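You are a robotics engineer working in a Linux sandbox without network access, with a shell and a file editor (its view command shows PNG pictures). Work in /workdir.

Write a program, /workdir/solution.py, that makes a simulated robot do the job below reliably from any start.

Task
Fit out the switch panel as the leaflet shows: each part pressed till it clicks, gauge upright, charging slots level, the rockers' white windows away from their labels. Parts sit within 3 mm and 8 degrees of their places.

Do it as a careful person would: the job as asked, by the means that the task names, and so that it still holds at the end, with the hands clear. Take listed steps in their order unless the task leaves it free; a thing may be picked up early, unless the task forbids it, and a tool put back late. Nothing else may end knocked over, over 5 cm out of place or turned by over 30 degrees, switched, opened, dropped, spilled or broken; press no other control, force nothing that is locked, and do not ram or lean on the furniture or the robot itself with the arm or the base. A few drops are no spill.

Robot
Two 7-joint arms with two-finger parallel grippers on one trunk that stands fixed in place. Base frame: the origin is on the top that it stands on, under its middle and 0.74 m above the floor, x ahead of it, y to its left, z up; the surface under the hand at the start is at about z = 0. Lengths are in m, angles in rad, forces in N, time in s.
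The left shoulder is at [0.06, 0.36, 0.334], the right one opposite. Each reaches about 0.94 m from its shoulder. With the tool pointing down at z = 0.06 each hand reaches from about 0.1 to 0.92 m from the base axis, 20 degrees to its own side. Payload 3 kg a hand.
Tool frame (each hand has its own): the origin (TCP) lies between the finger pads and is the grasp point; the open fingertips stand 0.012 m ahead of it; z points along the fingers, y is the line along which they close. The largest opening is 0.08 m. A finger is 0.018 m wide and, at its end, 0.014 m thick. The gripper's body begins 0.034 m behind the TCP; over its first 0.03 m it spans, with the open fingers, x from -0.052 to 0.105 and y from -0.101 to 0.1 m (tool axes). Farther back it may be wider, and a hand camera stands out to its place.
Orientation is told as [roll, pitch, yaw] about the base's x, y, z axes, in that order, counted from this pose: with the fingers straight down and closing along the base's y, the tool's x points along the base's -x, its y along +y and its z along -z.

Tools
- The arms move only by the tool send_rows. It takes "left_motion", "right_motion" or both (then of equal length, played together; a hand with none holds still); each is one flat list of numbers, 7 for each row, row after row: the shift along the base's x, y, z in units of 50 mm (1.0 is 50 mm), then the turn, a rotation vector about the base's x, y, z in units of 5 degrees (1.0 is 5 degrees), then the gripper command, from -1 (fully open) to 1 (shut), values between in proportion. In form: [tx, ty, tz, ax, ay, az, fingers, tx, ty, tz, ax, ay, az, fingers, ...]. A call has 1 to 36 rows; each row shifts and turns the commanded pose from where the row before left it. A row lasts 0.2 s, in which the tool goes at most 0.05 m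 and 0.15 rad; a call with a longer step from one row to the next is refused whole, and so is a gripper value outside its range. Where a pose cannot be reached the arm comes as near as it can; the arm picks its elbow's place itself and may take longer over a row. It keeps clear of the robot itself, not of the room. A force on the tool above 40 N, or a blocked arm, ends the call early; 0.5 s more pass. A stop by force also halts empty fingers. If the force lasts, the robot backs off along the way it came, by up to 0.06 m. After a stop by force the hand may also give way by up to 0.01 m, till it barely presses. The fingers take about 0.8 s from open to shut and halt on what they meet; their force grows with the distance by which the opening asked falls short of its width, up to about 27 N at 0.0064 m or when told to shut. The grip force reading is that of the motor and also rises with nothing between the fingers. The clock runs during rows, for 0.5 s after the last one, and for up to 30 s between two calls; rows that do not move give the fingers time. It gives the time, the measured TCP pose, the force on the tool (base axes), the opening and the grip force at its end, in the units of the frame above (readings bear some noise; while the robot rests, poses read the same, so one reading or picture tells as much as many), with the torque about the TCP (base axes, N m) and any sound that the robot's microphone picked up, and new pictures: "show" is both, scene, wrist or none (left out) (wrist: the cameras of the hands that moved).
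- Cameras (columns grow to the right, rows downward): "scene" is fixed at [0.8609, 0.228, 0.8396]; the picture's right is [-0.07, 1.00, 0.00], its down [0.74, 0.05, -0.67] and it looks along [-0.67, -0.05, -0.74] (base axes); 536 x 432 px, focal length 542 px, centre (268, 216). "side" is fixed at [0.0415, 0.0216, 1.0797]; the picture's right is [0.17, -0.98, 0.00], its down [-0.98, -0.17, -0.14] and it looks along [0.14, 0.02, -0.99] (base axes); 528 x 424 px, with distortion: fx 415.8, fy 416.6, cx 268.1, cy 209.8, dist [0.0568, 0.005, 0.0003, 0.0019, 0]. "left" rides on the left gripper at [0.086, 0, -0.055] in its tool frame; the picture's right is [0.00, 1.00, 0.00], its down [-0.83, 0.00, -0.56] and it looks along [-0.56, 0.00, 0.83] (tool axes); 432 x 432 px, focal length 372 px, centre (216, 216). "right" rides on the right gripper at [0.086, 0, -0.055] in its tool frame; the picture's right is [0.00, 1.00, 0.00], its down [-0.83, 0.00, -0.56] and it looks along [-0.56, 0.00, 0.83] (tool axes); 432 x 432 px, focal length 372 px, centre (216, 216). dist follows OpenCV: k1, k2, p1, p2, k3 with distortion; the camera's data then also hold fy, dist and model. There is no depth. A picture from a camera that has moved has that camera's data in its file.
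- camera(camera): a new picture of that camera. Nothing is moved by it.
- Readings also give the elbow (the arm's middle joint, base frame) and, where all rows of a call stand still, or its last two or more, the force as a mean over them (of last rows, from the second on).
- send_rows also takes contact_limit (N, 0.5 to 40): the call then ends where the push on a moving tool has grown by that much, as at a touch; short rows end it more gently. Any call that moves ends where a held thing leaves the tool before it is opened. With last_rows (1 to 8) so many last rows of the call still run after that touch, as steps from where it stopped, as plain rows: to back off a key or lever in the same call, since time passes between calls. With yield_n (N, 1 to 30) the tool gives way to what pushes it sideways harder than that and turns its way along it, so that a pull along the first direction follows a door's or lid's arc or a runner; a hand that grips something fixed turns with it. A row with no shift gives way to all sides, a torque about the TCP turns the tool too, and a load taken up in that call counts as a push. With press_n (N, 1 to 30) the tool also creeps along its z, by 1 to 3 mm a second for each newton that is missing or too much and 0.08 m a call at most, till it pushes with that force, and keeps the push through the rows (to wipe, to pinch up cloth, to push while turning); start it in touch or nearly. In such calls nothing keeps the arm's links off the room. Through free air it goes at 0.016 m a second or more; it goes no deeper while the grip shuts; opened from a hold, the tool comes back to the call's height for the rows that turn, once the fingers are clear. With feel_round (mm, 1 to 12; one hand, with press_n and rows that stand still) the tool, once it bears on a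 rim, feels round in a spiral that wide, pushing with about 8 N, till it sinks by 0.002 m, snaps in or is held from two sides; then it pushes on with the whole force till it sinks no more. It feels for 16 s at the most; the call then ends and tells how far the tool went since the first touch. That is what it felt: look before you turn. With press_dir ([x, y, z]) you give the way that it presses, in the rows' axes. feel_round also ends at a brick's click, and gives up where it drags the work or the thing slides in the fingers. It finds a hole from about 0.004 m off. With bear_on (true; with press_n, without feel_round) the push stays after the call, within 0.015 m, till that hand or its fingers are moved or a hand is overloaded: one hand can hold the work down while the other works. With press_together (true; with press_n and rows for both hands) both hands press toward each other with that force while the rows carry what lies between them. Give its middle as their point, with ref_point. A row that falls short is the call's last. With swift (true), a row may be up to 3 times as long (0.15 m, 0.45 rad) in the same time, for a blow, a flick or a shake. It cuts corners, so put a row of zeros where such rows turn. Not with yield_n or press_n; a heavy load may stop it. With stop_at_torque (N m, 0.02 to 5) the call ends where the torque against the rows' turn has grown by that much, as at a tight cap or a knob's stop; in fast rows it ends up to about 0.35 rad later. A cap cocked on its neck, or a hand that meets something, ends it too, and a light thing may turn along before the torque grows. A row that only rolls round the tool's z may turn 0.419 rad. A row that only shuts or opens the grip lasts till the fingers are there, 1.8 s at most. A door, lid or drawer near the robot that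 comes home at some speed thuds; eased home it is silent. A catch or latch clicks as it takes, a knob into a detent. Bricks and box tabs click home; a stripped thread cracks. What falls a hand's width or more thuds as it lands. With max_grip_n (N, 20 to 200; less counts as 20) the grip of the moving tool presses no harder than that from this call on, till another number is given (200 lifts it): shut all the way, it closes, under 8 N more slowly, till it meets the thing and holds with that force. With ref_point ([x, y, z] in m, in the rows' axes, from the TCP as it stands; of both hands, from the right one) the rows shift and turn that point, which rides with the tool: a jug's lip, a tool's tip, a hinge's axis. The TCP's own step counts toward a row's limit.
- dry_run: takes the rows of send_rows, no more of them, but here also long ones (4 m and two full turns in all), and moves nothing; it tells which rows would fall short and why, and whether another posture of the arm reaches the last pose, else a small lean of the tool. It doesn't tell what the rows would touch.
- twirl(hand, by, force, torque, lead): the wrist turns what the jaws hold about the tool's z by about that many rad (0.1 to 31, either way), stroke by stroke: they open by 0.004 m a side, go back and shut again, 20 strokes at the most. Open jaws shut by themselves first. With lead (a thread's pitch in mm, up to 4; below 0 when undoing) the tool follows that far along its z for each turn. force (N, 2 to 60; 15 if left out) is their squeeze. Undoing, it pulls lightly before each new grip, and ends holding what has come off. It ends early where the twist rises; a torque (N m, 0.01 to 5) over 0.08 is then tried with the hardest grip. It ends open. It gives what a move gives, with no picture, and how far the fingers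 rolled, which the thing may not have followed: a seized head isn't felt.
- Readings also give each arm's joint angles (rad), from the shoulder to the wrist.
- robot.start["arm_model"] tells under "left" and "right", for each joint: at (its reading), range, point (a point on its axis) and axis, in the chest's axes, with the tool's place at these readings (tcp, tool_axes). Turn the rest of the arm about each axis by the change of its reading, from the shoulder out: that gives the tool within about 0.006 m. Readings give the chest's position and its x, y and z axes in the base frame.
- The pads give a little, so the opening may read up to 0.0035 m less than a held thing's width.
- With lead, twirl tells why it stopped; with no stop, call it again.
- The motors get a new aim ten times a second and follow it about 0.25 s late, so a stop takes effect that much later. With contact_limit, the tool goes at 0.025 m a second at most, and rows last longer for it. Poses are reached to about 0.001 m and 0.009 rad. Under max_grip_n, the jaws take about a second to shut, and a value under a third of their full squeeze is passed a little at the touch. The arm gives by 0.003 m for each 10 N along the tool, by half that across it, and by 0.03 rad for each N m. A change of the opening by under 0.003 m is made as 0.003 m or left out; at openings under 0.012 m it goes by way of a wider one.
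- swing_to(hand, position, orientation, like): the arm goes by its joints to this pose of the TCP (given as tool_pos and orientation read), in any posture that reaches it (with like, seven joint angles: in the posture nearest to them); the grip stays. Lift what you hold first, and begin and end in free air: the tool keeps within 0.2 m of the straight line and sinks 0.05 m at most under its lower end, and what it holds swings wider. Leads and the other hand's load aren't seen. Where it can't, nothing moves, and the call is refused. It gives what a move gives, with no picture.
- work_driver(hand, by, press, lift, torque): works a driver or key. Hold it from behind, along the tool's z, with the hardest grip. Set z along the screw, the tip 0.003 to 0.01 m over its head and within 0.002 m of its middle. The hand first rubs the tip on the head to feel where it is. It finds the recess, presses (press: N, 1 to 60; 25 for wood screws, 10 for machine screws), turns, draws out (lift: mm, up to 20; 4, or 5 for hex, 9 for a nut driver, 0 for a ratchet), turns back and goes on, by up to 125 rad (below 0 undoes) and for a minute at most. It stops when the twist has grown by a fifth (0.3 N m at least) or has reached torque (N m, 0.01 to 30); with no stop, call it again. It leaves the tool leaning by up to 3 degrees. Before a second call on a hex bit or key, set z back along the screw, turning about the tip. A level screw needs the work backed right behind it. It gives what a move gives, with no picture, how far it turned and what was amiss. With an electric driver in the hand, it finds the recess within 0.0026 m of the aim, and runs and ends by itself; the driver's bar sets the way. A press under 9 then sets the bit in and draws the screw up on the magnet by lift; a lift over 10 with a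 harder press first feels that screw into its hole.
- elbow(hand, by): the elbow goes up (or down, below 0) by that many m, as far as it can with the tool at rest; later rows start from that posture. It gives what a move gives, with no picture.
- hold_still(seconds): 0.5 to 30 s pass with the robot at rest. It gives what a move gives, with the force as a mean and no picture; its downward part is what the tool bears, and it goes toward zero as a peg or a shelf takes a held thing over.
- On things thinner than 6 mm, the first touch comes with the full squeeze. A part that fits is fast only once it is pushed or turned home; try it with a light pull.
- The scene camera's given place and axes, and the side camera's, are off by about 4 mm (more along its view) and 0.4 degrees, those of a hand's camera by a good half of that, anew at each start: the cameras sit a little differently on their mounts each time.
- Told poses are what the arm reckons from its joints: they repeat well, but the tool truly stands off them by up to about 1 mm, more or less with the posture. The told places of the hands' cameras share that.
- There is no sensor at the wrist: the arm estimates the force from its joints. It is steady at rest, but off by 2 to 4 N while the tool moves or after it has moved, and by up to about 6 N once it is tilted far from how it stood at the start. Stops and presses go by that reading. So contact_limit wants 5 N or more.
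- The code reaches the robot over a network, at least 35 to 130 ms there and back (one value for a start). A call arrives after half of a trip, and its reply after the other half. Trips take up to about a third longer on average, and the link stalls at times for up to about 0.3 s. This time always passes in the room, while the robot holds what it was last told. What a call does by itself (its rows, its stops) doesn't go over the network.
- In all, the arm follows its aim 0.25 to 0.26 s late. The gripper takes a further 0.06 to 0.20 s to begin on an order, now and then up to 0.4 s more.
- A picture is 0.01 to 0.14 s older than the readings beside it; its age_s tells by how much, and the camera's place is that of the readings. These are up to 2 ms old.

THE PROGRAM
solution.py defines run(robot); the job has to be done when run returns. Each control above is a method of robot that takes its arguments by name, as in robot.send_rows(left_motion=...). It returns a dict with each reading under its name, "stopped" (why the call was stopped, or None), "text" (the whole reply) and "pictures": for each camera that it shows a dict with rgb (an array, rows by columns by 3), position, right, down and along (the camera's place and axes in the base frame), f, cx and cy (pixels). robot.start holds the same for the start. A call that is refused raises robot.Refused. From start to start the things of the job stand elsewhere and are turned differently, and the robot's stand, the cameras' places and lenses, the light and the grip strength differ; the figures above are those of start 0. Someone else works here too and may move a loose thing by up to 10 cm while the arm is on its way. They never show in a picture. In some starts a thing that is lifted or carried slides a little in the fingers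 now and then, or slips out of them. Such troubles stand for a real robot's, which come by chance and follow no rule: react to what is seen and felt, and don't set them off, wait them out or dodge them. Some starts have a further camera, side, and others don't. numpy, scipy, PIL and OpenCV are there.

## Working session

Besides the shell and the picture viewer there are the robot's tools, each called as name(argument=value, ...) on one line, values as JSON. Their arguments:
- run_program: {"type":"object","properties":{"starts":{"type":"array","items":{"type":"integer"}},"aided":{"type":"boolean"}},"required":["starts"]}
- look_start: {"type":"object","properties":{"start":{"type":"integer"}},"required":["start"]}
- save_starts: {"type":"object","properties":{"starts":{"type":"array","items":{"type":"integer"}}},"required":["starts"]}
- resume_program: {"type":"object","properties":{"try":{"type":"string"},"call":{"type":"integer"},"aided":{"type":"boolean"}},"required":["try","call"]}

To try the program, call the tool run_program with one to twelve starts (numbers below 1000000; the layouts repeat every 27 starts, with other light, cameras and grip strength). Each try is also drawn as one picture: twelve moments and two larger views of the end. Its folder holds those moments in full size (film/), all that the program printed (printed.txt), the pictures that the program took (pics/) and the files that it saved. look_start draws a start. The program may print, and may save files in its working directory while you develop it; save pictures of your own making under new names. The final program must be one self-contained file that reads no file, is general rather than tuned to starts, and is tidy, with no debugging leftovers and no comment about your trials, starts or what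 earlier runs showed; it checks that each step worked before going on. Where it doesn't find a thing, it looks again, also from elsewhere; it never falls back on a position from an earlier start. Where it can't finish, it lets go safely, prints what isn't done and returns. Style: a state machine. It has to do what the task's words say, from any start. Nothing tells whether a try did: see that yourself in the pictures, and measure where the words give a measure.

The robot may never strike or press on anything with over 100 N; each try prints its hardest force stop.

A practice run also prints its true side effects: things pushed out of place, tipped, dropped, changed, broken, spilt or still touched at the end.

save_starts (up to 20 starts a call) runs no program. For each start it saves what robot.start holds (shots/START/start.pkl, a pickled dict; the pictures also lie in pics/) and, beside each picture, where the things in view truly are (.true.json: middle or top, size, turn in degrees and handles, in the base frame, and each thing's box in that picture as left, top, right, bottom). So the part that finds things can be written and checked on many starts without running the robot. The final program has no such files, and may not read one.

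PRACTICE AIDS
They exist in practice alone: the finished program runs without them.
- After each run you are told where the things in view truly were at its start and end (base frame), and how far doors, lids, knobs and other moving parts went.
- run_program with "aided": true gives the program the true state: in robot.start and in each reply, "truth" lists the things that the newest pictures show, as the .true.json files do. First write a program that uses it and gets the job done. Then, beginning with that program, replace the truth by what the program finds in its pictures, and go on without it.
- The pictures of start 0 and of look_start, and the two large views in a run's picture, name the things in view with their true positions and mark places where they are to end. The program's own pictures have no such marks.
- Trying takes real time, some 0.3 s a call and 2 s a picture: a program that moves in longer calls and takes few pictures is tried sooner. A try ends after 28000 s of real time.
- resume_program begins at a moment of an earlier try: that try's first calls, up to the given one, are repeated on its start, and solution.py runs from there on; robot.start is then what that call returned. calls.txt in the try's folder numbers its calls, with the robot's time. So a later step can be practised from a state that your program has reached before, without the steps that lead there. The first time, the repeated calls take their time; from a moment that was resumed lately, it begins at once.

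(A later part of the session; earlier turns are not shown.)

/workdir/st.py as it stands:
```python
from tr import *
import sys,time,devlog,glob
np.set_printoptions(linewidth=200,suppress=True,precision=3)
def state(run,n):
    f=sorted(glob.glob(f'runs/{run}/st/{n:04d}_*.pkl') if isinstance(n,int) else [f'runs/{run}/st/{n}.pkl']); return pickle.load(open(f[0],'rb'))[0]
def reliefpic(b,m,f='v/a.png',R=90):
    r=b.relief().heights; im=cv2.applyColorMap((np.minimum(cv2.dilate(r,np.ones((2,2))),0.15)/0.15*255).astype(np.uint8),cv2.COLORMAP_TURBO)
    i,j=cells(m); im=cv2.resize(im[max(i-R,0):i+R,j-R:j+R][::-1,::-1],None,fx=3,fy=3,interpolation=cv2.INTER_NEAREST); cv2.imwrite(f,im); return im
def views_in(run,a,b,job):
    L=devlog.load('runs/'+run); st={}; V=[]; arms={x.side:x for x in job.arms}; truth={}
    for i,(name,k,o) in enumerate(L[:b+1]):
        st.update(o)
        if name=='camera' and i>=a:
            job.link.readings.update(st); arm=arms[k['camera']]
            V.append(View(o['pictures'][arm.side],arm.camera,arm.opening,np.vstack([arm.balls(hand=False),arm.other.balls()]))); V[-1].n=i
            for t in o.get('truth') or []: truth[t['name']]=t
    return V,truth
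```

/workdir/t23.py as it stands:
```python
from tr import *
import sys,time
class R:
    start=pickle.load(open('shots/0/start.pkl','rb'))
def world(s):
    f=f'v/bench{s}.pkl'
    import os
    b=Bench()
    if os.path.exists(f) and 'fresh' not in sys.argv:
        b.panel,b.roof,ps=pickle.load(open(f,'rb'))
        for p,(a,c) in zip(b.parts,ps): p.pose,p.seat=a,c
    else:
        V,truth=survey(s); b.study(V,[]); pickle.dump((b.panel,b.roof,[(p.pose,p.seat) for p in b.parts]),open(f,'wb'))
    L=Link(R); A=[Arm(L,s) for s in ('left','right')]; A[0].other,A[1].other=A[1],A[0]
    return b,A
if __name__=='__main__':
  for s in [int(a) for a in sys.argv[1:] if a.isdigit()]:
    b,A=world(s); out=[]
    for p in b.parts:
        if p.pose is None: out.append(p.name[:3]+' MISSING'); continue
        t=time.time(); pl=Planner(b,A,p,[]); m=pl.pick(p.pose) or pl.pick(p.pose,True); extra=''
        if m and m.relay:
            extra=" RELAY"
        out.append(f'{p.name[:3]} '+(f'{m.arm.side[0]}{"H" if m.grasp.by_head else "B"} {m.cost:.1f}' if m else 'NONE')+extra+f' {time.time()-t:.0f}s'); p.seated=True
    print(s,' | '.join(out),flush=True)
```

```bash
cd /workdir && cat src/g_find.py src/h_bench.py
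```

```text
# ================================================================================ finding things

def mean_on_map(views, image_of, height):
    """The mean over the views of an image's values at the map's cells."""
    total = sum(view.on_map(image_of(view) * view.unblocked, height) for view in views)
    return total / np.maximum(sum(view.on_map(view.unblocked, height) for view in views), 1)


def carve(views):
    """Upper bounds for the heights on the bench: a line of sight to bare bench passes through free air."""
    roof = np.full(MAP_SHAPE, UNSEEN, np.float32)
    for height in np.r_[np.arange(0.26, 0.12, -0.014), np.arange(0.12, 0.005, -0.006)]:
        roof[np.max([view.on_map(view.bare_bench, height) for view in views], 0) > 127] = height
    tape = widen(mean_on_map(views, lambda view: view.paint("yellow"), 0), 2) > 0.5
    roof[roof < np.where(tape, 28 * MM, 13 * MM)] = 0
    return roof


def slid(T, about, x):
    """T slid on the bench by x[0] and x[1] and turned by x[2] about the upright line through a point."""
    return shift(*about) @ shift(x[0], x[1]) @ turn("z", x[2]) @ shift(*-about) @ T


def spot_panel(views, headings):
    """A rough pose of the panel, by matching its pattern of wood and holes."""
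    wood = mean_on_map(views, lambda view: view.paint("wood"), PANEL_TOP)
    dark = mean_on_map(views, lambda view: view.paint("black"), PANEL_TOP)
    points, paints, _ = PANEL.face(np.array([0, 0, 10.0]))
    holes, top = paints == PAINTS.index("black"), paints == PAINTS.index("wood")
    weights = holes / holes.sum() - top / top.sum(), top / top.sum()
    best = []
    for angle in headings:
        places = tuple(np.round(carry(turn("z", angle), points)[:, :2] / CELL).astype(int).T + 52)
        score = 0
        for image, weight in zip((dark, wood), weights):
            kernel = np.zeros((105, 105), np.float32)
            np.add.at(kernel, places, weight)
            score = score + cv2.filter2D(image, -1, kernel, borderType=cv2.BORDER_CONSTANT)
        best.append((score.max(), angle, np.unravel_index(score.argmax(), MAP_SHAPE)))
    _, angle, cell = max(best)
    return shift(*cell_points(PANEL_TOP)[cell]) @ turn("z", angle)


def calibrate(panel, views, covers, cameras):
    """Fit the panel's pose, and how the given cameras sit on their hands, to views of the panel and the fingertips."""
    def eye(view, x):
        return view.told @ nudge(x[3 + 6 * cameras.index(view.camera):]) if view.camera in cameras else view.pose

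    def hidden(view, points):
        return view.blocks(points) | view.screen([(part.shape.solids, panel @ part.seat) for part in covers])(points)

    panels = [Sighting(view, PANEL, lambda x, view=view: inverse(eye(view, x)) @ slid(panel, panel[:3, 3], x), functools.partial(hidden, view))
              for view in views if view.shows(view.project(carry(panel, PANEL.corners))).mean() > 0.4]
    fingers = [Sighting(view, Fingertips(), lambda x, view=view: inverse(eye(view, x)) @ view.tool) for view in views[::3] if view.camera in cameras]
    sigmas = [5 * MM, 5 * MM, 0.05] + [2 * MM, 2 * MM, 3 * MM, 4e-3, 4e-3, 4e-3] * len(cameras)
    x, shares = refine(panels + fingers, sigmas, (12, 9, 7, 5, 4, 3, 2, 2, 1.5))
    for index, camera in enumerate(cameras):
        camera.mount = nudge(x[3 + 6 * index:])
    return slid(panel, panel[:3, 3], x), np.median(shares[:len(panels)]) if panels else 0


def read_labels(panel, views):
    """The rockers' colours in the order of the panel's columns."""
    patch = np.array(list(itertools.product(range(-20, 21, 2), range(-6, 7, 2), [0])))
    agreement = np.zeros((4, 4))
    for (row, x), view in itertools.product(enumerate(ROCKER_COLUMNS), views):
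        uv = view.project(carry(panel, (patch + (x, LABEL_ROW, 0)) * MM))
        agreement[row] += [(sample(view.paint(colour), uv) * view.shows(uv)).mean() for colour in ROCKER_COLOURS]
    return [ROCKER_COLOURS[index] for index in linear_sum_assignment(-agreement)[1]]


def likely_places(paint, views, known, allowed, level):
    """Places where patches of a paint stand out a little above a level, the known clouds aside."""
    images = {view: view.paint(paint) * (1 - widen(view.silhouette(known), 2)) for view in views}
    contrast = np.zeros(MAP_SHAPE, np.float32)
    for height in level + np.array([10, 20, 30, 40]) * MM:
        present = mean_on_map(views, images.get, height)
        contrast = np.maximum(contrast, cv2.GaussianBlur(present, (0, 0), 2) - cv2.GaussianBlur(present, (0, 0), 9))
    peaks = (contrast == widen(contrast, 5)) & (contrast > 0.04) & allowed
    return cell_points(level)[peaks][np.argsort(-contrast[peaks])[:12]]


def views_of(place, views, panel, count):
    """The nearest views that show a place with nothing in the way."""
    probes = place + MM * np.array([[0, 0, 15], [20, 0, 15], [-20, 0, 15], [0, 20, 15], [0, -20, 15]])
    found = [view for view in views if view.shows(view.project(probes), 8).all()
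             and not view.blocks(carry(inverse(view.pose), probes)).any()
             and not PANEL.solids[0].hides(carry(inverse(panel), probes), carry(inverse(panel), view.pose[:3, 3]))[0]]
    return sorted(found, key=lambda view: np.sum((view.pose[:3, 3] - place) ** 2 * [3, 3, 1]))[:count]


def likeness(shape, T, view, offsets=np.zeros((1, 3))):
    """For a shape at T, shifted by each offset: how well its paints agree with a view, and how well its edges."""
    C = inverse(view.pose) @ T
    (points, paints, areas), (edges, directions) = shape.aspect(inverse(C)[:3, 3])
    middle, strides = carry(T, shape.middle), np.array([1, view.size[0]])
    moves = (view.project(middle + offsets) - view.project(middle)).round().astype(int) @ strides
    face, outline, ahead = (view.pixels(carry(C, places)) for places in (points, edges, edges + MM * directions))
    agreements = view.paints.take(moves[:, None] + face.round().astype(int) @ strides + paints * view.size.prod(), mode="clip")
    grain = view.grain.take(moves[:, None] + outline.round().astype(int) @ strides, mode="clip")
    weights, shown = areas * (paints >= 0) * view.shows(face) + 1e-12, view.shows(outline)
    return ((agreements * weights).sum(1) / weights.sum() / 100,
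            (grain * shown * (unit(ahead - outline) @ [1, -1j]) ** 2).real.sum(1) / max(shown.sum(), 20))


def guesses(part, place, views):
    """For each way of resting, the pose near a place that looks the most like the views."""
    offsets = MM * np.array(list(itertools.product(range(-21, 22, 3), range(-21, 22, 3), [0])))
    for rest in part.rests:
        options = []
        for angle in (0,) if part.round and abs(rest[2, 2]) > 0.99 else range(0, 360, 15):
            T = shift(*place) @ turn("z", angle * DEG) @ rest
            scores = np.mean([np.prod(likeness(part.shape, T, view, offsets), 0) for view in views], 0)
            options.append((scores.max(), shift(*offsets[scores.argmax()]) @ T))
        yield max(options, key=lambda option: option[0])


def settle(part, T, views, reach):
    """Fit a resting part's place and heading to the views' edges; gives the pose and how well it matches."""
    if not views:
        return T, 0
    middle = carry(T, part.shape.middle)
    sightings = [Sighting(view, part.shape, lambda x, view=view: inverse(view.pose) @ slid(T, middle, x), view.blocks) for view in views]
    x, shares = refine(sightings, [4 * MM, 4 * MM, 0.25], reach * np.array([1, 1, 0.7, 0.5, 0.5]).clip(1.5 / reach))
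    T = slid(T, middle, x)
    matches = np.sort(shares * [likeness(part.shape, T, view)[0][0] for view in views])
    return T, matches[len(matches) // 3:].mean()


def matches(part, places, views, panel):
    """Poses of the part at the likeliest of these places, with how well they match, the best first."""
    options = []
    for place in places:
        shown = views_of(place, views, panel, 4)
        if shown:
            options += [(score, T, shown) for score, T in guesses(part, place, shown)]
    options.sort(key=lambda option: -option[0])
    return sorted([settle(part, T, shown, 4) for _, T, shown in options[:8]], key=lambda match: -match[1])


def fit(shape, T, sights, frame, sigmas):
    """Find a shape near the pose T in close sights (view, test for hidden points); gives its pose and how well it matches.

    The sigmas tell how far it may be off, as three shifts and three turns in the given frame.
    """
    def moved(x):
        return frame @ nudge(x * sigmas) @ inverse(frame) @ T

    sigmas, views = np.array(sigmas), [view for view, _ in sights]
    draws = np.vstack([np.zeros(6), 1.2 * np.random.default_rng(0).normal(size=(2000, 6))])
    starts = []
    for draw in draws[:70]:
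        offsets = (draws - draw)[:, :3] * sigmas[:3] @ frame[:3, :3].T
        nearing = abs(offsets @ unit(carry(T, shape.middle) - views[0].pose[:3, 3]))
        tried = np.argsort(nearing)[:600]  # a flat shift of the picture stands for these offsets
        paints, edges = np.mean([likeness(shape, moved(draw), view, offsets[tried]) for view in views], 0)
        scores = (0.5 + paints) * edges - 0.004 * ((draws[tried, :3] ** 2).sum(1) + draw[3:] @ draw[3:])
        starts.append((scores.max(), np.r_[draws[tried[scores.argmax()], :3], draw[3:]]))
    starts.sort(key=lambda start: -start[0])
    sightings = [Sighting(view, shape, lambda x, view=view: inverse(view.pose) @ moved(x), hidden) for view, hidden in sights]
    fits = []
    for start in [np.zeros(6)] + [x for _, x in starts[:7]]:
        x, shares = refine(sightings, np.ones(6), (6, 4, 3, 2, 2, 2), start)
        paints, edges = np.mean([likeness(shape, moved(x), view) for view in views], 0)[:, 0]
        fits.append((shares.mean() + 0.5 * paints + 0.5 * edges - 0.004 * x @ x, moved(x), shares.mean()))
    return max(fits, key=lambda found: found[0])[1:]


def read_marks(part, sights):
    """By how much the part is turned about its axis against its poses in the sights (view, pose); None if unclear."""
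    sign, height, strokes = part.marks
    marks = np.vstack([np.linspace(stroke[:2], stroke[2:], 1 + round(np.hypot(*np.subtract(stroke[2:], stroke[:2])))) for stroke in strokes])
    period = 360 // len(part.turns)
    angles = np.arange(0, period, 0.5 if part.round else 180) * DEG
    jitter = np.array(list(itertools.product(np.arange(-1.5, 1.6, 0.5), np.arange(-1.5, 1.6, 0.5), [0])))
    points = MM * (carry(turn("z", angles), np.column_stack([marks, np.full(len(marks), height)]))[:, None] + jitter[:, None])
    scores = []
    for view, T in sights:
        uv = view.project(carry(T, points))
        if unit(view.pose[:3, 3] - T[:3, 3]) @ T[:3, 2] > 0.25 and view.shows(uv).all():
            values = sign * sample(np.log(view.smooth.min(2) + 8), uv)
            scores.append(np.clip(values - np.percentile(values, 30), -0.05, 0.8).mean(2).max(1))
    if not scores:
        return None
    score = np.mean(scores, 0)
    apart = abs(wrap((angles - angles[score.argmax()]) * 360 / period)) * period / 360 > 20 * DEG
    clear = score.max() > 1.15 * score[apart].max() + 0.02
    return wrap(angles[score.argmax()] * 360 / period) * period / 360 if clear else None


class Bench:
    """What is known about the bench: the panel, its parts and the heights of everything else."""

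    def __init__(self):
        self.panel, self.parts = None, leaflet_parts()
        self.roof = np.full(MAP_SHAPE, UNSEEN, np.float32)
        self.doubts = []  # parts and places at which a closer look did not find them

    @property
    def seated(self):
        return [part for part in self.parts if part.seated]

    def placed(self, without=None):
        """Shapes and poses of the panel, the seated parts and the resting ones."""
        if self.panel is None:
            return []
        return [(PANEL, self.panel)] + [(part.shape, self.panel @ part.seat if part.seated else part.pose)
                                        for part in self.parts if part is not without and (part.seated or part.pose is not None)]

    def relief(self, without=None):
        return Relief(self.roof, [POST_FOOT.cloud] + [carry(T, shape.cloud) for shape, T in self.placed(without)])

    def near(self, place, without, radius=0.13):
        """Solids and poses of the things that may hide what is at a place."""
        return [(shape.solids[:1] if shape is PANEL else shape.solids, T) for shape, T in self.placed(without)
                if np.linalg.norm(T[:2, 3] - place[:2]) < radius + shape.radius]

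    def study(self, views, held):
        """Learn everything anew from a survey's views."""
        self.find_panel(views)
        roof = carve(views)
        loose = [part for part in self.parts if not part.seated and part not in held]
        for part in loose:
            part.pose = None
        for part in sorted(loose, key=lambda part: -PAINTS.index(part.paint)):
            self.find_part(part, views, roof)
        for shape, T in self.placed():
            corners = carry(T, shape.corners)
            footprint = np.zeros(MAP_SHAPE, np.float32)
            cv2.fillConvexPoly(footprint, cv2.convexHull(np.column_stack(cells(corners)[::-1]).astype(np.int32)), 1)
            top = corners[:, 2].max()
            for cells_round, height in (1, 1), (3, top + 0.03), (7, 0.022), (10 if shape is PANEL else 0, 0.03):
                roof[roof < widen(footprint, cells_round) * height] = 0
        for centre, radius in ROBOT_FEET:
            roof[np.linalg.norm(cell_points()[..., :2] - centre, axis=2) < radius] = 0
        self.roof = np.maximum(roof, widen(roof * (roof > 0.17), 4))

    def find_panel(self, views):
        headings = np.arange(0, 360, 3) * DEG if self.panel is None else heading(self.panel) + np.arange(-60, 61, 3) * DEG
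        cameras = list({view.camera: None for view in views if self.panel is None})
        panel, match = calibrate(spot_panel(views, headings), views, self.seated, cameras)
        if match < 0.55:
            raise Missing("the panel was not found")
        if self.panel is None:
            for colour, column in zip(read_labels(panel, views), ROCKER_COLUMNS):
                next(part for part in self.parts if part.paint == colour).seat = shift(column * MM, ROCKER_ROW * MM)
        self.panel = panel

    def find_part(self, part, views, roof):
        """Search the bench round the panel first, then the panel's top, then the rest of the bench."""
        x, y, _ = np.moveaxis(abs(carry(inverse(self.panel), cell_points())), 2, 0)
        on_panel, nearby = (x < 0.13) & (y < 0.075), np.hypot(x, y) < 0.6
        occupied = (widen(roof, 3) > 0) & (roof < 0.12) & ~on_panel
        known = [carry(T, shape.corners) for shape, T in self.placed()]
        found = []
        for allowed, level in (occupied & nearby, 0), (on_panel, PANEL_TOP), (occupied & ~nearby, 0):
            places = likely_places(part.paint, views, known[bool(level):], allowed, level)
            found += matches(part, places, views, self.panel)
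            if level:
                seat = self.panel @ part.seat
                found.append(settle(part, seat, views_of(seat[:3, 3], views, self.panel, 4), 3))
            found = [(T, match - 0.1 * self.doubts_about(part, T) - 0.1 * np.linalg.norm(T[:3, 3] - self.panel[:3, 3]))
                     for T, match in found if match > 0.45 and not self.taken(carry(T, part.shape.middle))]
            if any(match > 0.55 for _, match in found):
                break
        if found:
            part.pose, part.marks_read = max(found, key=lambda option: option[1])[0], False
            part.pose = turned_by_marks(part, part.pose, views_of(part.pose[:3, 3] - [0, 0, 0.02], views, self.panel, 8))

    def find_again(self, part, place, views):
        """Find a part that has just been let go near a place."""
        T, match = max([settle(part, T, views, 6) for _, T in guesses(part, place, views)], key=lambda option: option[1])
        part.pose, part.marks_read = T if match > 0.45 else None, False
        part.pose = part.pose if part.pose is None else turned_by_marks(part, T, views)

    def doubt(self, part):
        """Give up where the part was thought to be."""
        self.doubts.append((part, part.pose[:3, 3]))
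        part.pose = None

    def doubts_about(self, part, T):
        return sum(doubted is part and np.linalg.norm(place - T[:3, 3]) < 0.02 for doubted, place in self.doubts)

    def taken(self, place):
        return any(np.linalg.norm(carry(T, shape.middle) - place) < 0.018 for shape, T in self.placed()[1:])


def turned_by_marks(part, T, views):
    """The part's pose T, turned about its axis to agree with the marks on its face where the views show them."""
    angle = read_marks(part, [(view, T) for view in views]) if part.marks else 0
    part.marks_read |= angle is not None
    return T @ turn("z", angle or 0)
```

```bash
cd /workdir && cat src/j_plan.py
```

```text
# ==================================================================================== planning

RISE = 0.06  # how far over its goal a hand stops for a look
HAND_OVER_COST = 6
MIDDLE = np.array([0.34, 0, 0])  # both arms work well about this place


@dataclass
class Move:
    """An arm's way to a pose at which it takes or leaves a part, and its opening on the way."""
    arm: Arm
    grasp: Grasp
    way: Way
    opening: float
    cost: float

    @property
    def tool(self):
        return self.way.path[-1]

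    def resembles(self, arm, tool):
        return arm is self.arm and np.all(np.less(gap(self.tool, tool), (0.02, 25 * DEG)))


@dataclass
class Meeting:
    """A hand-over: the giver's way to hold the part out, and the taker's move."""
    offer: Way
    take: Move
    cost: float


def cheapest(options, work_out, tries=80):
    """The cheapest result of working out options (least cost, ...), tried in the order of their least costs."""
    best = None
    for option in sorted(options, key=lambda option: option[0]):
        if best and (option[0] > best.cost - 0.5 or tries <= 0):
            break
        result = work_out(*option)
        tries -= 1
        if result and (not best or result.cost < best.cost):
            best = result
    return best


def hands_gap(tool, opening, other_tool, other_opening):
    return hand_gap(carry(inverse(other_tool) @ tool, np.vstack(hand_points(round(opening / MM)))), other_opening)


class Planner:
    """Plans for one part, on the bench as it is known now. Snags are the tool poses of failed moves, with their aversions."""

    def __init__(self, bench, arms, part, snags):
        self.bench, self.arms, self.part, self.snags = bench, arms, part, snags
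        self.relief = bench.relief(without=part)
        self.seatings, self.meetings = {}, {}

    def snag_cost(self, tools):
        """What tool poses cost for resembling those at which something went wrong."""
        nearness = [aversion * np.exp(-(((tools - T) * [2, 2, 2, 30]) ** 2).sum((-1, -2))) for T, aversion in self.snags]
        return sum(nearness, np.zeros(tools.shape[:-2]))

    def way_down(self, arm, tool, opening, load, rise=RISE):
        """A way that ends by going straight down to the tool pose, or None."""
        hover = shift(z=rise) @ tool
        outward, inward = (unit(v * [1, 1, 0]) for v in (hover[:3, 3] - arm.chain.shoulder, MIDDLE - hover[:3, 3]))
        for aside in 0 * outward, 0.1 * outward, 0.12 * inward, 0.1 * outward + 0.12 * inward:
            gate = shift(*aside) @ hover
            gate = shift(z=max(0.03, 0.02 - self.relief.spare(gate, opening, TRANSIT, load)[0])) @ gate
            if self.relief.spare(along([gate, hover], 0.01)[0], opening, TIGHT, load).min() > 0:
                way = find_way(arm, [gate, hover, tool], self.relief, arm.other.parked)
                if way:
                    return way

    def squeeze(self, tool, width):
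        """The opening with which the fingers fit round a width at a tool pose and what that costs, or None."""
        for room, play, cost in (EASY, 16 * MM, 0), (EASY, 10 * MM, 1), (TIGHT, 8 * MM, 3):
            if self.relief.spare(tool, width + play, room)[0] > 0:
                return width + play, cost

    def seating(self, arm, grasp, hold, like=None):
        """The move that puts the held part into its seat, or None. It can be asked to be like an earlier move."""
        def work_out(cost, tool, opening):
            key = arm, *np.round(tool[:3].ravel() + 1e-6, 3)
            if key not in self.seatings:
                self.seatings[key] = self.way_down(arm, tool, opening, carry(hold, self.part.shape.cloud[::3]), self.part.depth + 0.035)
            way = self.seatings[key]
            return way and Move(arm, grasp, way, opening, cost + way.cost)

        options = []
        for angle in self.part.turns if grasp.kind == "head" else ():
            tool = self.bench.panel @ self.part.seat @ turn("z", angle * DEG) @ inverse(hold)
            fits = self.squeeze(shift(z=3 * MM) @ tool, grasp.width)
            if fits and (not like or like.resembles(arm, tool)):
                options.append((fits[1] / 2 + self.snag_cost(tool), tool, fits[0]))
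        return cheapest(options, work_out)

    def takings(self, giver, hold, width):
        """The head grasps that the giver's hand leaves room for, with their least costs."""
        giving = inverse(hold)
        for grasp in self.part.grasps:
            if grasp.kind == "head":
                room = hands_gap(giving, width, grasp.tool, grasp.width + 14 * MM)
                camera_behind_giver = max(0, -grasp.tool[:3, 0] @ giving[:3, 2])
                if room > 3 * MM:
                    yield grasp.cost + 3 * camera_behind_giver + 3 * ramp(room, 15 * MM, 3 * MM), grasp

    def offers(self, giver, hold):
        """Poses in which to hold the part out, its head towards the taker and both hands leaning alike."""
        x, y, z = -inverse(hold)[:3, 2]
        side = np.sign(giver.chain.shoulder[1])
        for ahead, across, bearing, lean in itertools.product((0, 0.07, -0.06), (0, -0.08, 0.08), (0, -30, 30, -55, 55), (0, -15, 15)):
            T = (shift(*MIDDLE) @ shift(ahead, across) @ turn("z", (bearing - 90 * side) * DEG) @ turn("y", np.arccos(z) / 2 + lean * DEG)
                 @ turn("z", np.pi - np.arctan2(y, x)))
            yield 8 * (abs(ahead) + abs(across)) + abs(bearing) / 50 + abs(lean) / 20, T

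    def meeting(self, giver, grasp, hold):
        """The hand-over after which the other hand can seat the part, or None."""
        taker, load = giver.other, carry(hold, self.part.shape.cloud[::3])
        seatings = functools.lru_cache(None)(lambda head: self.seating(taker, head, inverse(head.tool)))
        takings = list(self.takings(giver, hold, grasp.width))

        def take(T, offer, cost, head):
            path = [T @ head.tool @ shift(z=-back) for back in (0.16, RISE, 0)]
            opening = min(head.width + 14 * MM, WIDEST)
            if seatings(head) and self.relief.spare(path, opening, EASY).min() > 0.02:
                way = find_way(taker, path, self.relief, offer.postures[-1], hands_meet=True)
                return way and Move(taker, head, way, opening, cost + way.cost + seatings(head).cost + self.snag_cost(path[-1]))

        def meet(cost, T):
            height = max(0.2, 0.03 - self.relief.spare(T @ inverse(hold), grasp.width, TRANSIT, load)[0])
            T = shift(z=height) @ T
            offer = find_way(giver, [T @ inverse(hold) @ shift(z=-back) for back in (0.1, 0, 0)], self.relief, taker.parked)
            move = offer and cheapest(takings, functools.partial(take, T, offer), 8)
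            return move and Meeting(offer, move, cost + offer.cost + move.cost)

        if any(seatings(head) for _, head in sorted(takings, key=lambda taking: taking[0])):
            least = min(cost for cost, _ in takings)
            return cheapest([(least + cost, T) for cost, T in self.offers(giver, hold)], meet, 6)

    def retake(self, giver, T, like):
        """The head grasp for the part as it is seen held out at T, nearly by the planned move; or None."""
        options = [(gap(like.tool, T @ grasp.tool)[1], grasp) for _, grasp in self.takings(giver, giver.hold, giver.grasp.width)]
        for angle, grasp in sorted(options, key=lambda option: option[0]):
            if like.resembles(like.arm, T @ grasp.tool) and self.seating(like.arm, grasp, inverse(grasp.tool)):
                return grasp

    def sequel_cost(self, arm, grasp):
        """What it costs to get the part from this grasp into its seat; None if that cannot be done."""
        hold = inverse(grasp.tool)
        if grasp.kind == "head":
            seating = self.seating(arm, grasp, hold)
            return seating and seating.cost
        key = (arm, *np.round(np.r_[grasp.tool[2], grasp.width] + 1e-6, 3)) if self.part.round and not self.part.marks else (arm, grasp)
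        if key not in self.meetings:
            self.meetings[key] = self.meeting(arm, grasp, hold)
        return self.meetings[key] and self.meetings[key].cost

    def reach_for(self, T, grasp, like):
        """The moves, one for each arm that can, which put the open fingers round the part resting at T."""
        tool, cloud = T @ grasp.tool, self.part.shape.cloud
        fits = self.squeeze(tool, grasp.width)
        if fits and all(hand_gap(carry(inverse(shift(z=rise) @ tool) @ T, cloud[::2]), fits[0]) > 1.5 * MM for rise in (0, 0.007, 0.015, 0.03)):
            for arm in self.arms:
                way = (not like or like.resembles(arm, tool)) and self.way_down(arm, tool, fits[0], carry(inverse(grasp.tool), cloud[::3]))
                if way:
                    yield Move(arm, grasp, way, fits[0], grasp.cost + fits[1] + way.cost)

    def hopeful(self, tools, like):
        """Which tool poses pass a quick test of the hand against the bench and the robot's fixed parts."""
        chain = self.arms[0].chain
        fixed, hand = np.vstack([POST] + [arm.chain.foot for arm in self.arms]), chain.ball_links == 8
        body = carry(tools, hand_points(0)[0][::13])
        keep = np.flatnonzero((body[..., 2] > self.relief.widened(TIGHT[2])[cells(body)]).all(1) & (tools[:, 2, 2] < -0.45))
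        keep = keep[ball_gap(carry(tools[keep], chain.ball_centres[hand]), chain.ball_radii[hand], fixed[:, :3], fixed[:, 3]) > BODY_GAP]
        return [index for index in keep if not like or like.resembles(like.arm, tools[index])]

    def pick(self, T, like=None, tries=16):
        """The move that picks the part at T so that it can be seated, or None."""
        def work_out(least, grasp):
            moves = [(move, self.sequel_cost(move.arm, grasp)) for move in self.reach_for(T, grasp, like)]
            moves = [replace(move, cost=move.cost + least - grasp.cost + sequel) for move, sequel in moves if sequel is not None]
            return min(moves, key=lambda move: move.cost, default=None)

        tools = T @ np.array([grasp.tool for grasp in self.part.grasps])
        rolls = abs(tools[:, 2, 1])
        costs = [grasp.cost + HAND_OVER_COST * (grasp.kind == "body") for grasp in self.part.grasps] + 6 * rolls + self.snag_cost(tools)
        return cheapest([(costs[index], self.part.grasps[index]) for index in self.hopeful(tools, like) if rolls[index] < 0.3], work_out, tries)

    def rough_pick(self, T, like=None):
        """A move that gets hold of the part at T somehow, to shift it on the bench; or None."""
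        def work_out(least, tool):
            grasp = self.part.rough_grasp(inverse(T) @ tool)
            moves = [replace(move, cost=move.cost + least) for move in self.reach_for(T, grasp, like)] if grasp else []
            return min(moves, key=lambda move: move.cost, default=None)

        middle = carry(T, self.part.shape.middle)
        yaw, pitch, roll, aside, rise = np.random.default_rng(0).triangular(-1, 0, 1, (5, 40000))
        pitch, roll = np.where(pitch < 0, 35, 70) * DEG * pitch, 30 * DEG * roll
        tools = turn("z", 10 * np.pi * yaw) @ turn("y", pitch) @ turn("x", roll) @ DOWN
        tools[:, :3, 3] = middle + 12 * MM * aside[:, None] * tools[:, :3, 0]
        tools[:, 2, 3] += 0.7 * (carry(T, self.part.shape.corners)[:, 2].max() - middle[2]) + 12 * MM * rise
        costs = abs(pitch) / (25 * DEG) + abs(roll) / (7 * DEG) + 2 * abs(aside) + abs(rise) + self.snag_cost(tools)
        return cheapest([(costs[index], tools[index]) for index in self.hopeful(tools, like)], work_out, 60)

    def free_spots(self):
        """Bare places on the bench, those with much room and near the middle first."""
        room, airy = (ndimage.distance_transform_edt(self.relief.widened(1) < height) * CELL for height in (3 * MM, 50 * MM))
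        places = cell_points()
        merit = np.minimum(room, 0.055) + 0.4 * np.minimum(airy, 0.12) - 0.12 * np.linalg.norm((places - MIDDLE) * [1.5, 1, 0], axis=2)
        for centre, radius in ROBOT_FEET:
            merit -= 0.5 * np.maximum(radius + 0.1 - np.linalg.norm(places[..., :2] - centre, axis=2), 0)
        peaks = (merit == widen(merit, 12)) & (room > self.part.shape.radius + 4 * MM) & (places[..., 0] > 0.12)
        return places[peaks][np.argsort(-merit[peaks])[:8]]

    def laying(self, arm, grasp, hold):
        """The move that lays the held part down, if possible where it can be picked for seating; or None."""
        spins = turn("z", np.arange(0, 360, 5 if self.part.round else 90) * DEG)
        rests = np.concatenate([rest @ spins[::1 if self.part.body[1] == self.part.body[-1] else 2] for rest in self.part.rests])
        rest, load = min(rests, key=lambda rest: (rest @ inverse(hold))[2, 2]), carry(hold, self.part.shape.cloud[::3])
        moves = []
        for rank, spot in enumerate(self.free_spots()):
            for T in shift(*spot) @ turn("z", np.arange(0, 360, 30) * DEG) @ rest:
                tool = T @ inverse(hold)
                fits = self.squeeze(shift(z=2 * MM) @ tool, grasp.width)
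                way = fits and self.way_down(arm, tool, fits[0], load)
                if way:
                    sequel = self.pick(T, tries=0)
                    cost = rank + fits[1] + way.cost + self.snag_cost(tool) + (sequel.cost if sequel else 100)
                    moves.append(Move(arm, grasp, way, fits[0], cost))
            if any(move.cost < 16 + 2 * rank for move in moves):
                break
        return min(moves, key=lambda move: move.cost, default=None)
```

```bash
cd /workdir && cat src/k_job.py; cat t47.py; cat t23b.py
```

```text
# =========================================================================== the state machine

# Where the left hand's camera stands in a survey, and what it looks at; the right hand mirrors this.
SURVEY = [((0.66, 0.62, 0.50), (0.33, 0.66, 0)), ((0.70, 0.36, 0.50), (0.33, 0.38, 0)), ((0.70, 0.10, 0.50), (0.33, 0.12, 0)),
          ((0.45, 0.14, 0.50), (0.33, 0.14, 0)), ((0.32, -0.02, 0.47), (0.25, 0.34, 0)), ((0.14, 0.10, 0.50), (0.36, 0.12, 0)),
          ((0.32, 0.36, 0.47), (0.22, 0.00, 0)), ((0.20, 0.42, 0.50), (0.38, 0.42, 0)), ((0.34, 0.28, 0.47), (0.27, 0.62, 0)),
          ((0.36, 0.68, 0.47), (0.27, 0.40, 0)), ((0.20, 0.70, 0.50), (0.30, 0.70, 0))]
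MOST_SETBACKS = 12  # for one part
OVER_SEAT = 5 * MM  # how far over its seat a part is aligned
GOOD_MATCH = 0.45


class Job:
    """Each state is a method that gives the next state. A setback leads to the state `recover`."""

    def __init__(self, robot):
        self.link, self.bench = Link(robot), Bench()
        self.arms = [Arm(self.link, side) for side in ("left", "right")]
        self.arms[0].other, self.arms[1].other = self.arms[::-1]
        self.part = self.bench.parts[0]
        self.move = self.offer_way = None  # what is planned
        self.trouble, self.snags = None, []
        self.surveys = self.setbacks = self.setbacks_in_hand = self.misses = self.taps = self.clicks = 0
        self.faults = []

    def run(self):
        state = self.raise_hands
        while state:
            try:
                state = state()
            except Setback as trouble:
                self.trouble, state = trouble, self.recover

    # ------------------------------------------------------------------------------- helpers

    @property
    def holder(self):
        return next((arm for arm in self.arms if arm.part), None)

    def planner(self):
        return Planner(self.bench, self.arms, self.part, self.snags)

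    def park(self):
        relief = self.bench.relief()
        arms = sorted(self.arms, key=lambda arm: -arm.pose[1, 3] * arm.chain.shoulder[1])
        with contextlib.suppress(Setback):
            arms[0].park(relief)
        for arm in arms[::-1]:
            arm.park(relief)

    def enter(self, arm, way):
        """Send one arm along a way, with the other one parked."""
        relief = self.bench.relief()
        arm.other.park(relief)
        arm.enter(way, relief)

    def see_seat(self, view, T):
        """The pose of the part's seat as a close view shows it, with the part at T; brings the panel's pose up to date."""
        bench, seat = self.bench, self.bench.panel @ self.part.seat
        hidden = view.screen([(self.part.shape.solids, T)] + [(part.shape.solids, bench.panel @ part.seat) for part in bench.seated])
        seen, match = fit(PANEL, bench.panel, [(view, hidden)], seat, [3 * MM, 3 * MM, 1.5 * MM, 0.006, 0.006, 0.02])
        if match < GOOD_MATCH:
            raise Missing("the panel is not where it was")
        seen = seen @ self.part.seat
        bench.panel = shift(*seen[:2, 3], seat[2, 3]) @ turn("z", heading(seen)) @ inverse(self.part.seat)
        return seen

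    def see_held(self, holder, *views):
        """The pose of a held part as close views from either hand show it; brings its hold up to date."""
        hands = [(hand_solids(round(arm.opening / MM)), arm.pose) for arm in self.arms]
        sights = [(view, view.screen([hand for arm, hand in zip(self.arms, hands) if arm.camera is not view.camera])) for view in views]
        T, match = fit(self.part.shape, holder.pose @ holder.hold, sights, holder.pose, [3.5 * MM, 1.2 * MM, 3.5 * MM, 0.02, 0.1, 0.02])
        if match < GOOD_MATCH:
            raise Setback(f"the {self.part.name} cannot be made out in the {holder.side} hand")
        T = turned_by_marks(self.part, T, views)
        holder.hold = inverse(holder.pose) @ T
        return T

    def nearest_turn(self, seat, T):
        """The seat, turned in the permitted way that is nearest to the part's pose T."""
        if len(self.part.turns) > 4:
            return seat @ turn("z", heading(inverse(seat) @ T))
        return min(seat @ turn("z", np.array(self.part.turns) * DEG), key=lambda turned: gap(turned, T)[1])

    # -------------------------------------------------------------------------------- states

    def raise_hands(self):
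        for arm in self.arms:
            arm.move(shift(z=max(0, 0.38 - arm.pose[2, 3])) @ arm.pose)
        return self.survey

    def survey(self):
        """Look at the whole bench from many sides; each later survey looks from somewhat different places."""
        self.move, views = None, []
        self.park()
        relief, random = self.bench.relief(), np.random.default_rng(self.surveys)
        for arm in self.arms:
            mirror = np.array([1, np.sign(arm.chain.shoulder[1]), 1])
            for eye, target in SURVEY:
                way = viewpoint(arm, eye * mirror + random.uniform(-1, 1, 3) * min(self.surveys, 2) * 0.025, target * mirror, relief)
                with contextlib.suppress(Setback):
                    if way:
                        arm.travel(way.postures[0], relief)
                        views.append(arm.view())
            arm.park(relief)
            own = [view for view in views if view.camera is arm.camera]
            if not own:
                raise Missing(f"the {arm.side} hand got no view of the bench")
            arm.camera.learn_bench(own)
        self.surveys += 1
        self.bench.study(views, [arm.part for arm in self.arms])
        return self.choose

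    def choose(self):
        """Plan how to pick the next part of the leaflet."""
        self.move, self.setbacks_in_hand = None, 0
        if self.holder:
            return self.decide
        part = next((part for part in self.bench.parts if not part.seated), None)
        if part is None:
            return self.finish
        if part is not self.part:
            self.part, self.setbacks, self.snags = part, 0, []
        if part.pose is None:
            raise Missing(f"the {part.name} is not in sight")
        planner = self.planner()
        self.move = planner.pick(part.pose) or planner.rough_pick(part.pose)
        if not self.move:
            self.bench.doubt(part)
            raise Missing(f"there is no room to pick the {part.name}")
        return self.approach

    def approach(self):
        self.move.arm.set_fingers(self.move.opening)
        self.enter(self.move.arm, self.move.way)
        return self.inspect

    def inspect(self):
        """Measure the part from just above it, and fit the planned move to it."""
        part, view = self.part, self.move.arm.view()
        middle = carry(part.pose, part.shape.middle)
        sigmas = [4 * MM, 4 * MM, 0.3 * MM, 0.005, 0.005, 0.08]
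        T, match = fit(part.shape, part.pose, [(view, view.screen(self.bench.near(middle, part)))], shift(*middle), sigmas)
        if match < GOOD_MATCH:
            self.bench.doubt(part)
            self.move = None
            raise Missing(f"the {part.name} is not where it was")
        part.pose = turned_by_marks(part, T, [view])
        planner = self.planner()
        self.move = (planner.rough_pick if self.move.grasp.kind == "rough" else planner.pick)(part.pose, like=self.move)
        if not self.move:
            raise Refusal(f"the {part.name} has to be picked another way")
        return self.pick

    def pick(self):
        arm, part = self.move.arm, self.part
        gate, hover, tool = self.move.way.path
        arm.set_fingers(self.move.opening)
        arm.way_out = [hover, gate]
        arm.move(hover, shift(z=0.04) @ tool)
        arm.move(tool, contact_limit=10)
        arm.take(part, part.pose, self.move.grasp)
        part.pose = None
        arm.leave()
        return self.decide

    def decide(self):
        """Plan what to do with the held part: seat it, hand it over or else lay it down to be picked anew."""
        arm, planner = self.holder, self.planner()
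        self.move = None
        if self.setbacks_in_hand < 3:
            self.move = planner.seating(arm, arm.grasp, arm.hold)
            if self.move:
                return self.carry_to_seat
            meeting = arm.grasp.kind == "body" and planner.meeting(arm, arm.grasp, arm.hold)
            if meeting:
                self.offer_way, self.move = meeting.offer, meeting.take
                return self.hold_out
        return self.lay_down

    def hold_out(self):
        taker = self.move.arm
        self.enter(taker.other, self.offer_way)
        taker.set_fingers(self.move.opening)
        taker.enter(self.move.way, self.bench.relief())
        return self.hand_over

    def hand_over(self):
        """Both cameras measure the part twice while the taker comes to take its head; then the giver lets go."""
        taker, giver = self.move.arm, self.move.arm.other
        T = self.see_held(giver, giver.view(), taker.view())
        grasp = self.planner().retake(giver, T, self.move)
        if not grasp:
            raise Setback(f"the {self.part.name} has to be handed over another way")
        taker.set_fingers(min(grasp.width + 14 * MM, WIDEST))
        taker.move(T @ grasp.tool @ shift(z=-0.035))
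        T = self.see_held(giver, giver.view(), taker.view())
        taker.way_out.insert(0, T @ grasp.tool @ shift(z=-0.035))
        taker.move(taker.way_out[0], T @ grasp.tool, contact_limit=10)
        taker.take(self.part, T, grasp)
        giver.let_go(16 * MM)
        giver.leave()
        taker.leave()
        self.setbacks_in_hand = 0
        return self.decide

    def lay_down(self):
        arm, part = self.holder, self.part
        self.move = self.planner().laying(arm, arm.grasp, arm.hold)
        if not self.move:
            raise Missing(f"there is no room to lay the {part.name} down")
        self.enter(arm, self.move.way)
        arm.move(shift(z=0.02) @ self.move.tool)
        arm.push(shift(z=0.5 * MM) @ self.move.tool, contact_limit=7)
        laid = self.move.tool @ arm.hold
        arm.let_go(self.move.opening - arm.grasp.width)
        views = []
        for rise in 0.07, 0.12:
            arm.move(shift(z=rise) @ self.move.tool)
            views.append(arm.view())
        arm.way_out = arm.way_out[-1:]
        arm.leave()
        self.bench.find_again(part, laid[:3, 3] * [1, 1, 0], views)
        return self.choose if self.setbacks <= MOST_SETBACKS else self.finish

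    def carry_to_seat(self):
        self.enter(self.move.arm, self.move.way)
        self.misses = self.taps = 0
        return self.sight

    def sight(self):
        """From well above, measure how the part is held and where its seat is, and fit the planned move to that."""
        arm, view = self.move.arm, self.move.arm.view()
        T = self.see_held(arm, view)
        seat = self.see_seat(view, T)
        move = self.planner().seating(arm, arm.grasp, arm.hold, like=self.move)
        if not (move and self.part.marks_read):
            raise Setback(f"the {self.part.name} cannot be seated as it is held")
        self.move, arm.way_out = move, move.way.path[-2::-1]
        goal = self.nearest_turn(seat, move.tool @ arm.hold) @ shift(z=self.part.depth + OVER_SEAT) @ inverse(T) @ arm.aim
        arm.move(shift(z=0.025) @ goal, shift(z=0.01) @ goal)
        arm.move(goal, contact_limit=10)
        return self.align

    def align(self):
        """Bring the part's tip just over its seat, measuring both in the same pictures."""
        arm = self.move.arm
        for _ in range(4):
            view = arm.view()
            T = self.see_held(arm, view)
            goal = self.nearest_turn(self.see_seat(view, T), T) @ shift(z=self.part.depth + OVER_SEAT)
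            tip = shift(z=-self.part.depth if self.part.name != "knob" else 0)
            error = step_of(inverse(goal @ tip) @ T @ tip)
            if np.hypot(*error[:2]) < 0.6 * MM and abs(error[2]) < 2 * MM and np.linalg.norm(error[3:]) < 1.2 * DEG:
                break
            goal = goal @ inverse(T) @ arm.aim
            arm.move(shift(z=8 * MM) @ goal, shift(z=4 * MM) @ goal, goal)
        return self.lower

    def lower(self):
        arm = self.move.arm
        self.clicks, over, home = self.link.clicks, arm.aim, arm.pose[2, 3] - self.part.depth - OVER_SEAT
        for _ in range(4):
            height = arm.pose[2, 3]
            arm.push(shift(z=2.5 * MM - self.part.depth - OVER_SEAT) @ over, contact_limit=8)
            if arm.pose[2, 3] - home < 6 * MM:
                return self.press
            if height - arm.pose[2, 3] < 2 * MM:
                break
        arm.push(over)
        self.misses += 1
        if self.misses > 2:
            raise Setback(f"the {self.part.name} does not go into its seat")
        return self.align

    def press(self):
        arm = self.move.arm
        arm.press(self.clicks, 27)
        self.part.pose = arm.pose @ arm.hold
        arm.let_go(self.move.opening - arm.grasp.width)
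        arm.move(shift(z=0.05) @ arm.aim)
        return self.check

    def check(self):
        """See that the part sits as it should. One that has not clicked is pressed with the fingertips or picked anew."""
        arm, part, view = self.move.arm, self.part, self.move.arm.view()
        clicked = self.link.clicks > self.clicks
        try:
            seat = self.see_seat(view, part.pose)
        finally:
            part.seated = clicked
        T, match = fit(part.shape, self.nearest_turn(seat, part.pose), [(view, view.screen())], seat, [0.7 * MM, 0.7 * MM, 2 * MM, 0.02, 0.02, 0.02])
        T = turned_by_marks(part, T, [view])
        distance, angle = gap(self.nearest_turn(seat, T), T)
        print(f"{part.name}: {'clicked' if clicked else 'no click'}, {distance / MM:.1f} mm and {angle / DEG:.1f} degrees from its place")
        if clicked:
            if match > GOOD_MATCH and (distance > 3 * MM or angle > 8 * DEG):
                self.faults.append(f"the {part.name} does not sit true")
            arm.leave()
            return self.choose
        part.pose = self.bench.panel @ part.seat @ inverse(seat) @ T
        if self.taps < 2 and distance < 5 * MM and angle < 6 * DEG:
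            return self.tap
        raise Setback(f"the {part.name} has not clicked")

    def tap(self):
        """Press on the part's top with the shut fingers."""
        arm, over = self.move.arm, self.move.arm.aim
        self.taps += 1
        arm.set_fingers(0)
        top = carry(self.part.pose, np.array([0, 0, self.part.shape.corners[:, 2].max()]))
        tips = carry(arm.aim, np.array([[-8 * MM, 0, TIP], [0, 0, TIP + MM], [8 * MM, 0, TIP]]))
        touch = shift(*(top - tips[tips[:, 2].argmin()])) @ arm.aim
        arm.move(shift(z=0.015) @ touch)
        arm.push(shift(z=-4 * MM) @ touch, contact_limit=6)
        arm.press(self.clicks, 45, 2.2 * MM * self.taps)
        arm.move(over)
        arm.set_fingers(self.move.opening)
        return self.check

    def recover(self):
        """Get both arms into free air, and go on from what is known then."""
        print(f"Setback: {self.trouble}.")
        self.setbacks += self.trouble.burden
        self.setbacks_in_hand += self.trouble.burden
        if self.move:
            self.snags.append((self.move.tool, self.trouble.aversion))
            self.move = None
        if self.setbacks > MOST_SETBACKS + 3:
            return self.report
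        for arm in sorted(self.arms, key=lambda arm: bool(arm.part)):
            arm.leave()
        if self.setbacks > MOST_SETBACKS:
            return self.lay_down if self.holder else self.finish
        if isinstance(self.trouble, Missing) or self.bench.panel is None:
            return self.survey
        return self.decide if self.holder else self.choose

    def finish(self):
        self.park()
        return self.report

    def report(self):
        faults = self.faults + [f"the {part.name} is not fitted" for part in self.bench.parts if not part.seated]
        print("Not done: " + "; ".join(faults) + "." if faults else "All parts are fitted and have clicked.")


def run(robot):
    Job(robot).run()
from st import *
D=pickle.load(open('v/cand0.pkl','rb'))+pickle.load(open('v/cand1.pkl','rb')); P=cell_points()
for wb,wd in (0,0),(0,0.3),(0.2,0.3),(0.4,0.3),(0.4,0.6),(0.8,0.6):
    R=[]
    for s,n,c,tilt,con,roof,panel,known in D:
        con,roof=con.astype(np.float32),roof.astype(np.float32); x,y,_=np.moveaxis(abs(carry(inverse(panel),P)),2,0)
        solid=(roof>0.012).astype(np.float32); blob=cv2.GaussianBlur(solid,(0,0),3)-cv2.GaussianBlur(solid,(0,0),10)
        ok=(widen(roof,3)>0)&(roof<0.12)&~((x<0.13)&(y<0.075))
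        sc=con+wb*blob; pk=(sc==widen(sc,5))&(sc>0.04)&ok
        pl=P[pk][np.argsort(-(sc-wd*np.maximum(np.hypot(x,y)-0.3,0))[pk])]; hit=np.flatnonzero(abs(pl[:,:2]-c[:2]).max(1)<0.022)
        R.append((hit[0] if len(hit) else 99,s,n[:3],tilt))
    R.sort(key=lambda r:-r[0]); print(wb,wd,len(R),np.mean([r[0] for r in R]).round(1),[(int(r[0]),*r[1:]) for r in R[:7]])
from t23 import *
for s in [int(a) for a in sys.argv[1:] if a.isdigit()]:
    b,A=world(s); out=[]
    for p in b.parts:
        if p.pose is None: out.append(p.name[:3]+' MISSING'); continue
        t=time.time(); pl=Planner(b,A,p,[]); m=pl.pick(p.pose) or pl.rough_pick(p.pose); extra=''
        if m and m.grasp.kind=='rough':
            l=pl.laying(m.arm,m.grasp,inverse(m.grasp.tool)); extra=f'>{l.cost:.0f}' if l else '>NOLAY'
        out.append(f'{p.name[:3]} '+(f'{m.arm.side[0]}{m.grasp.kind[0].upper()} {m.cost:.0f}' if m else 'NONE')+extra+f' {time.time()-t:.0f}s'); p.seated=True
    print(s,' | '.join(out),flush=True)
```

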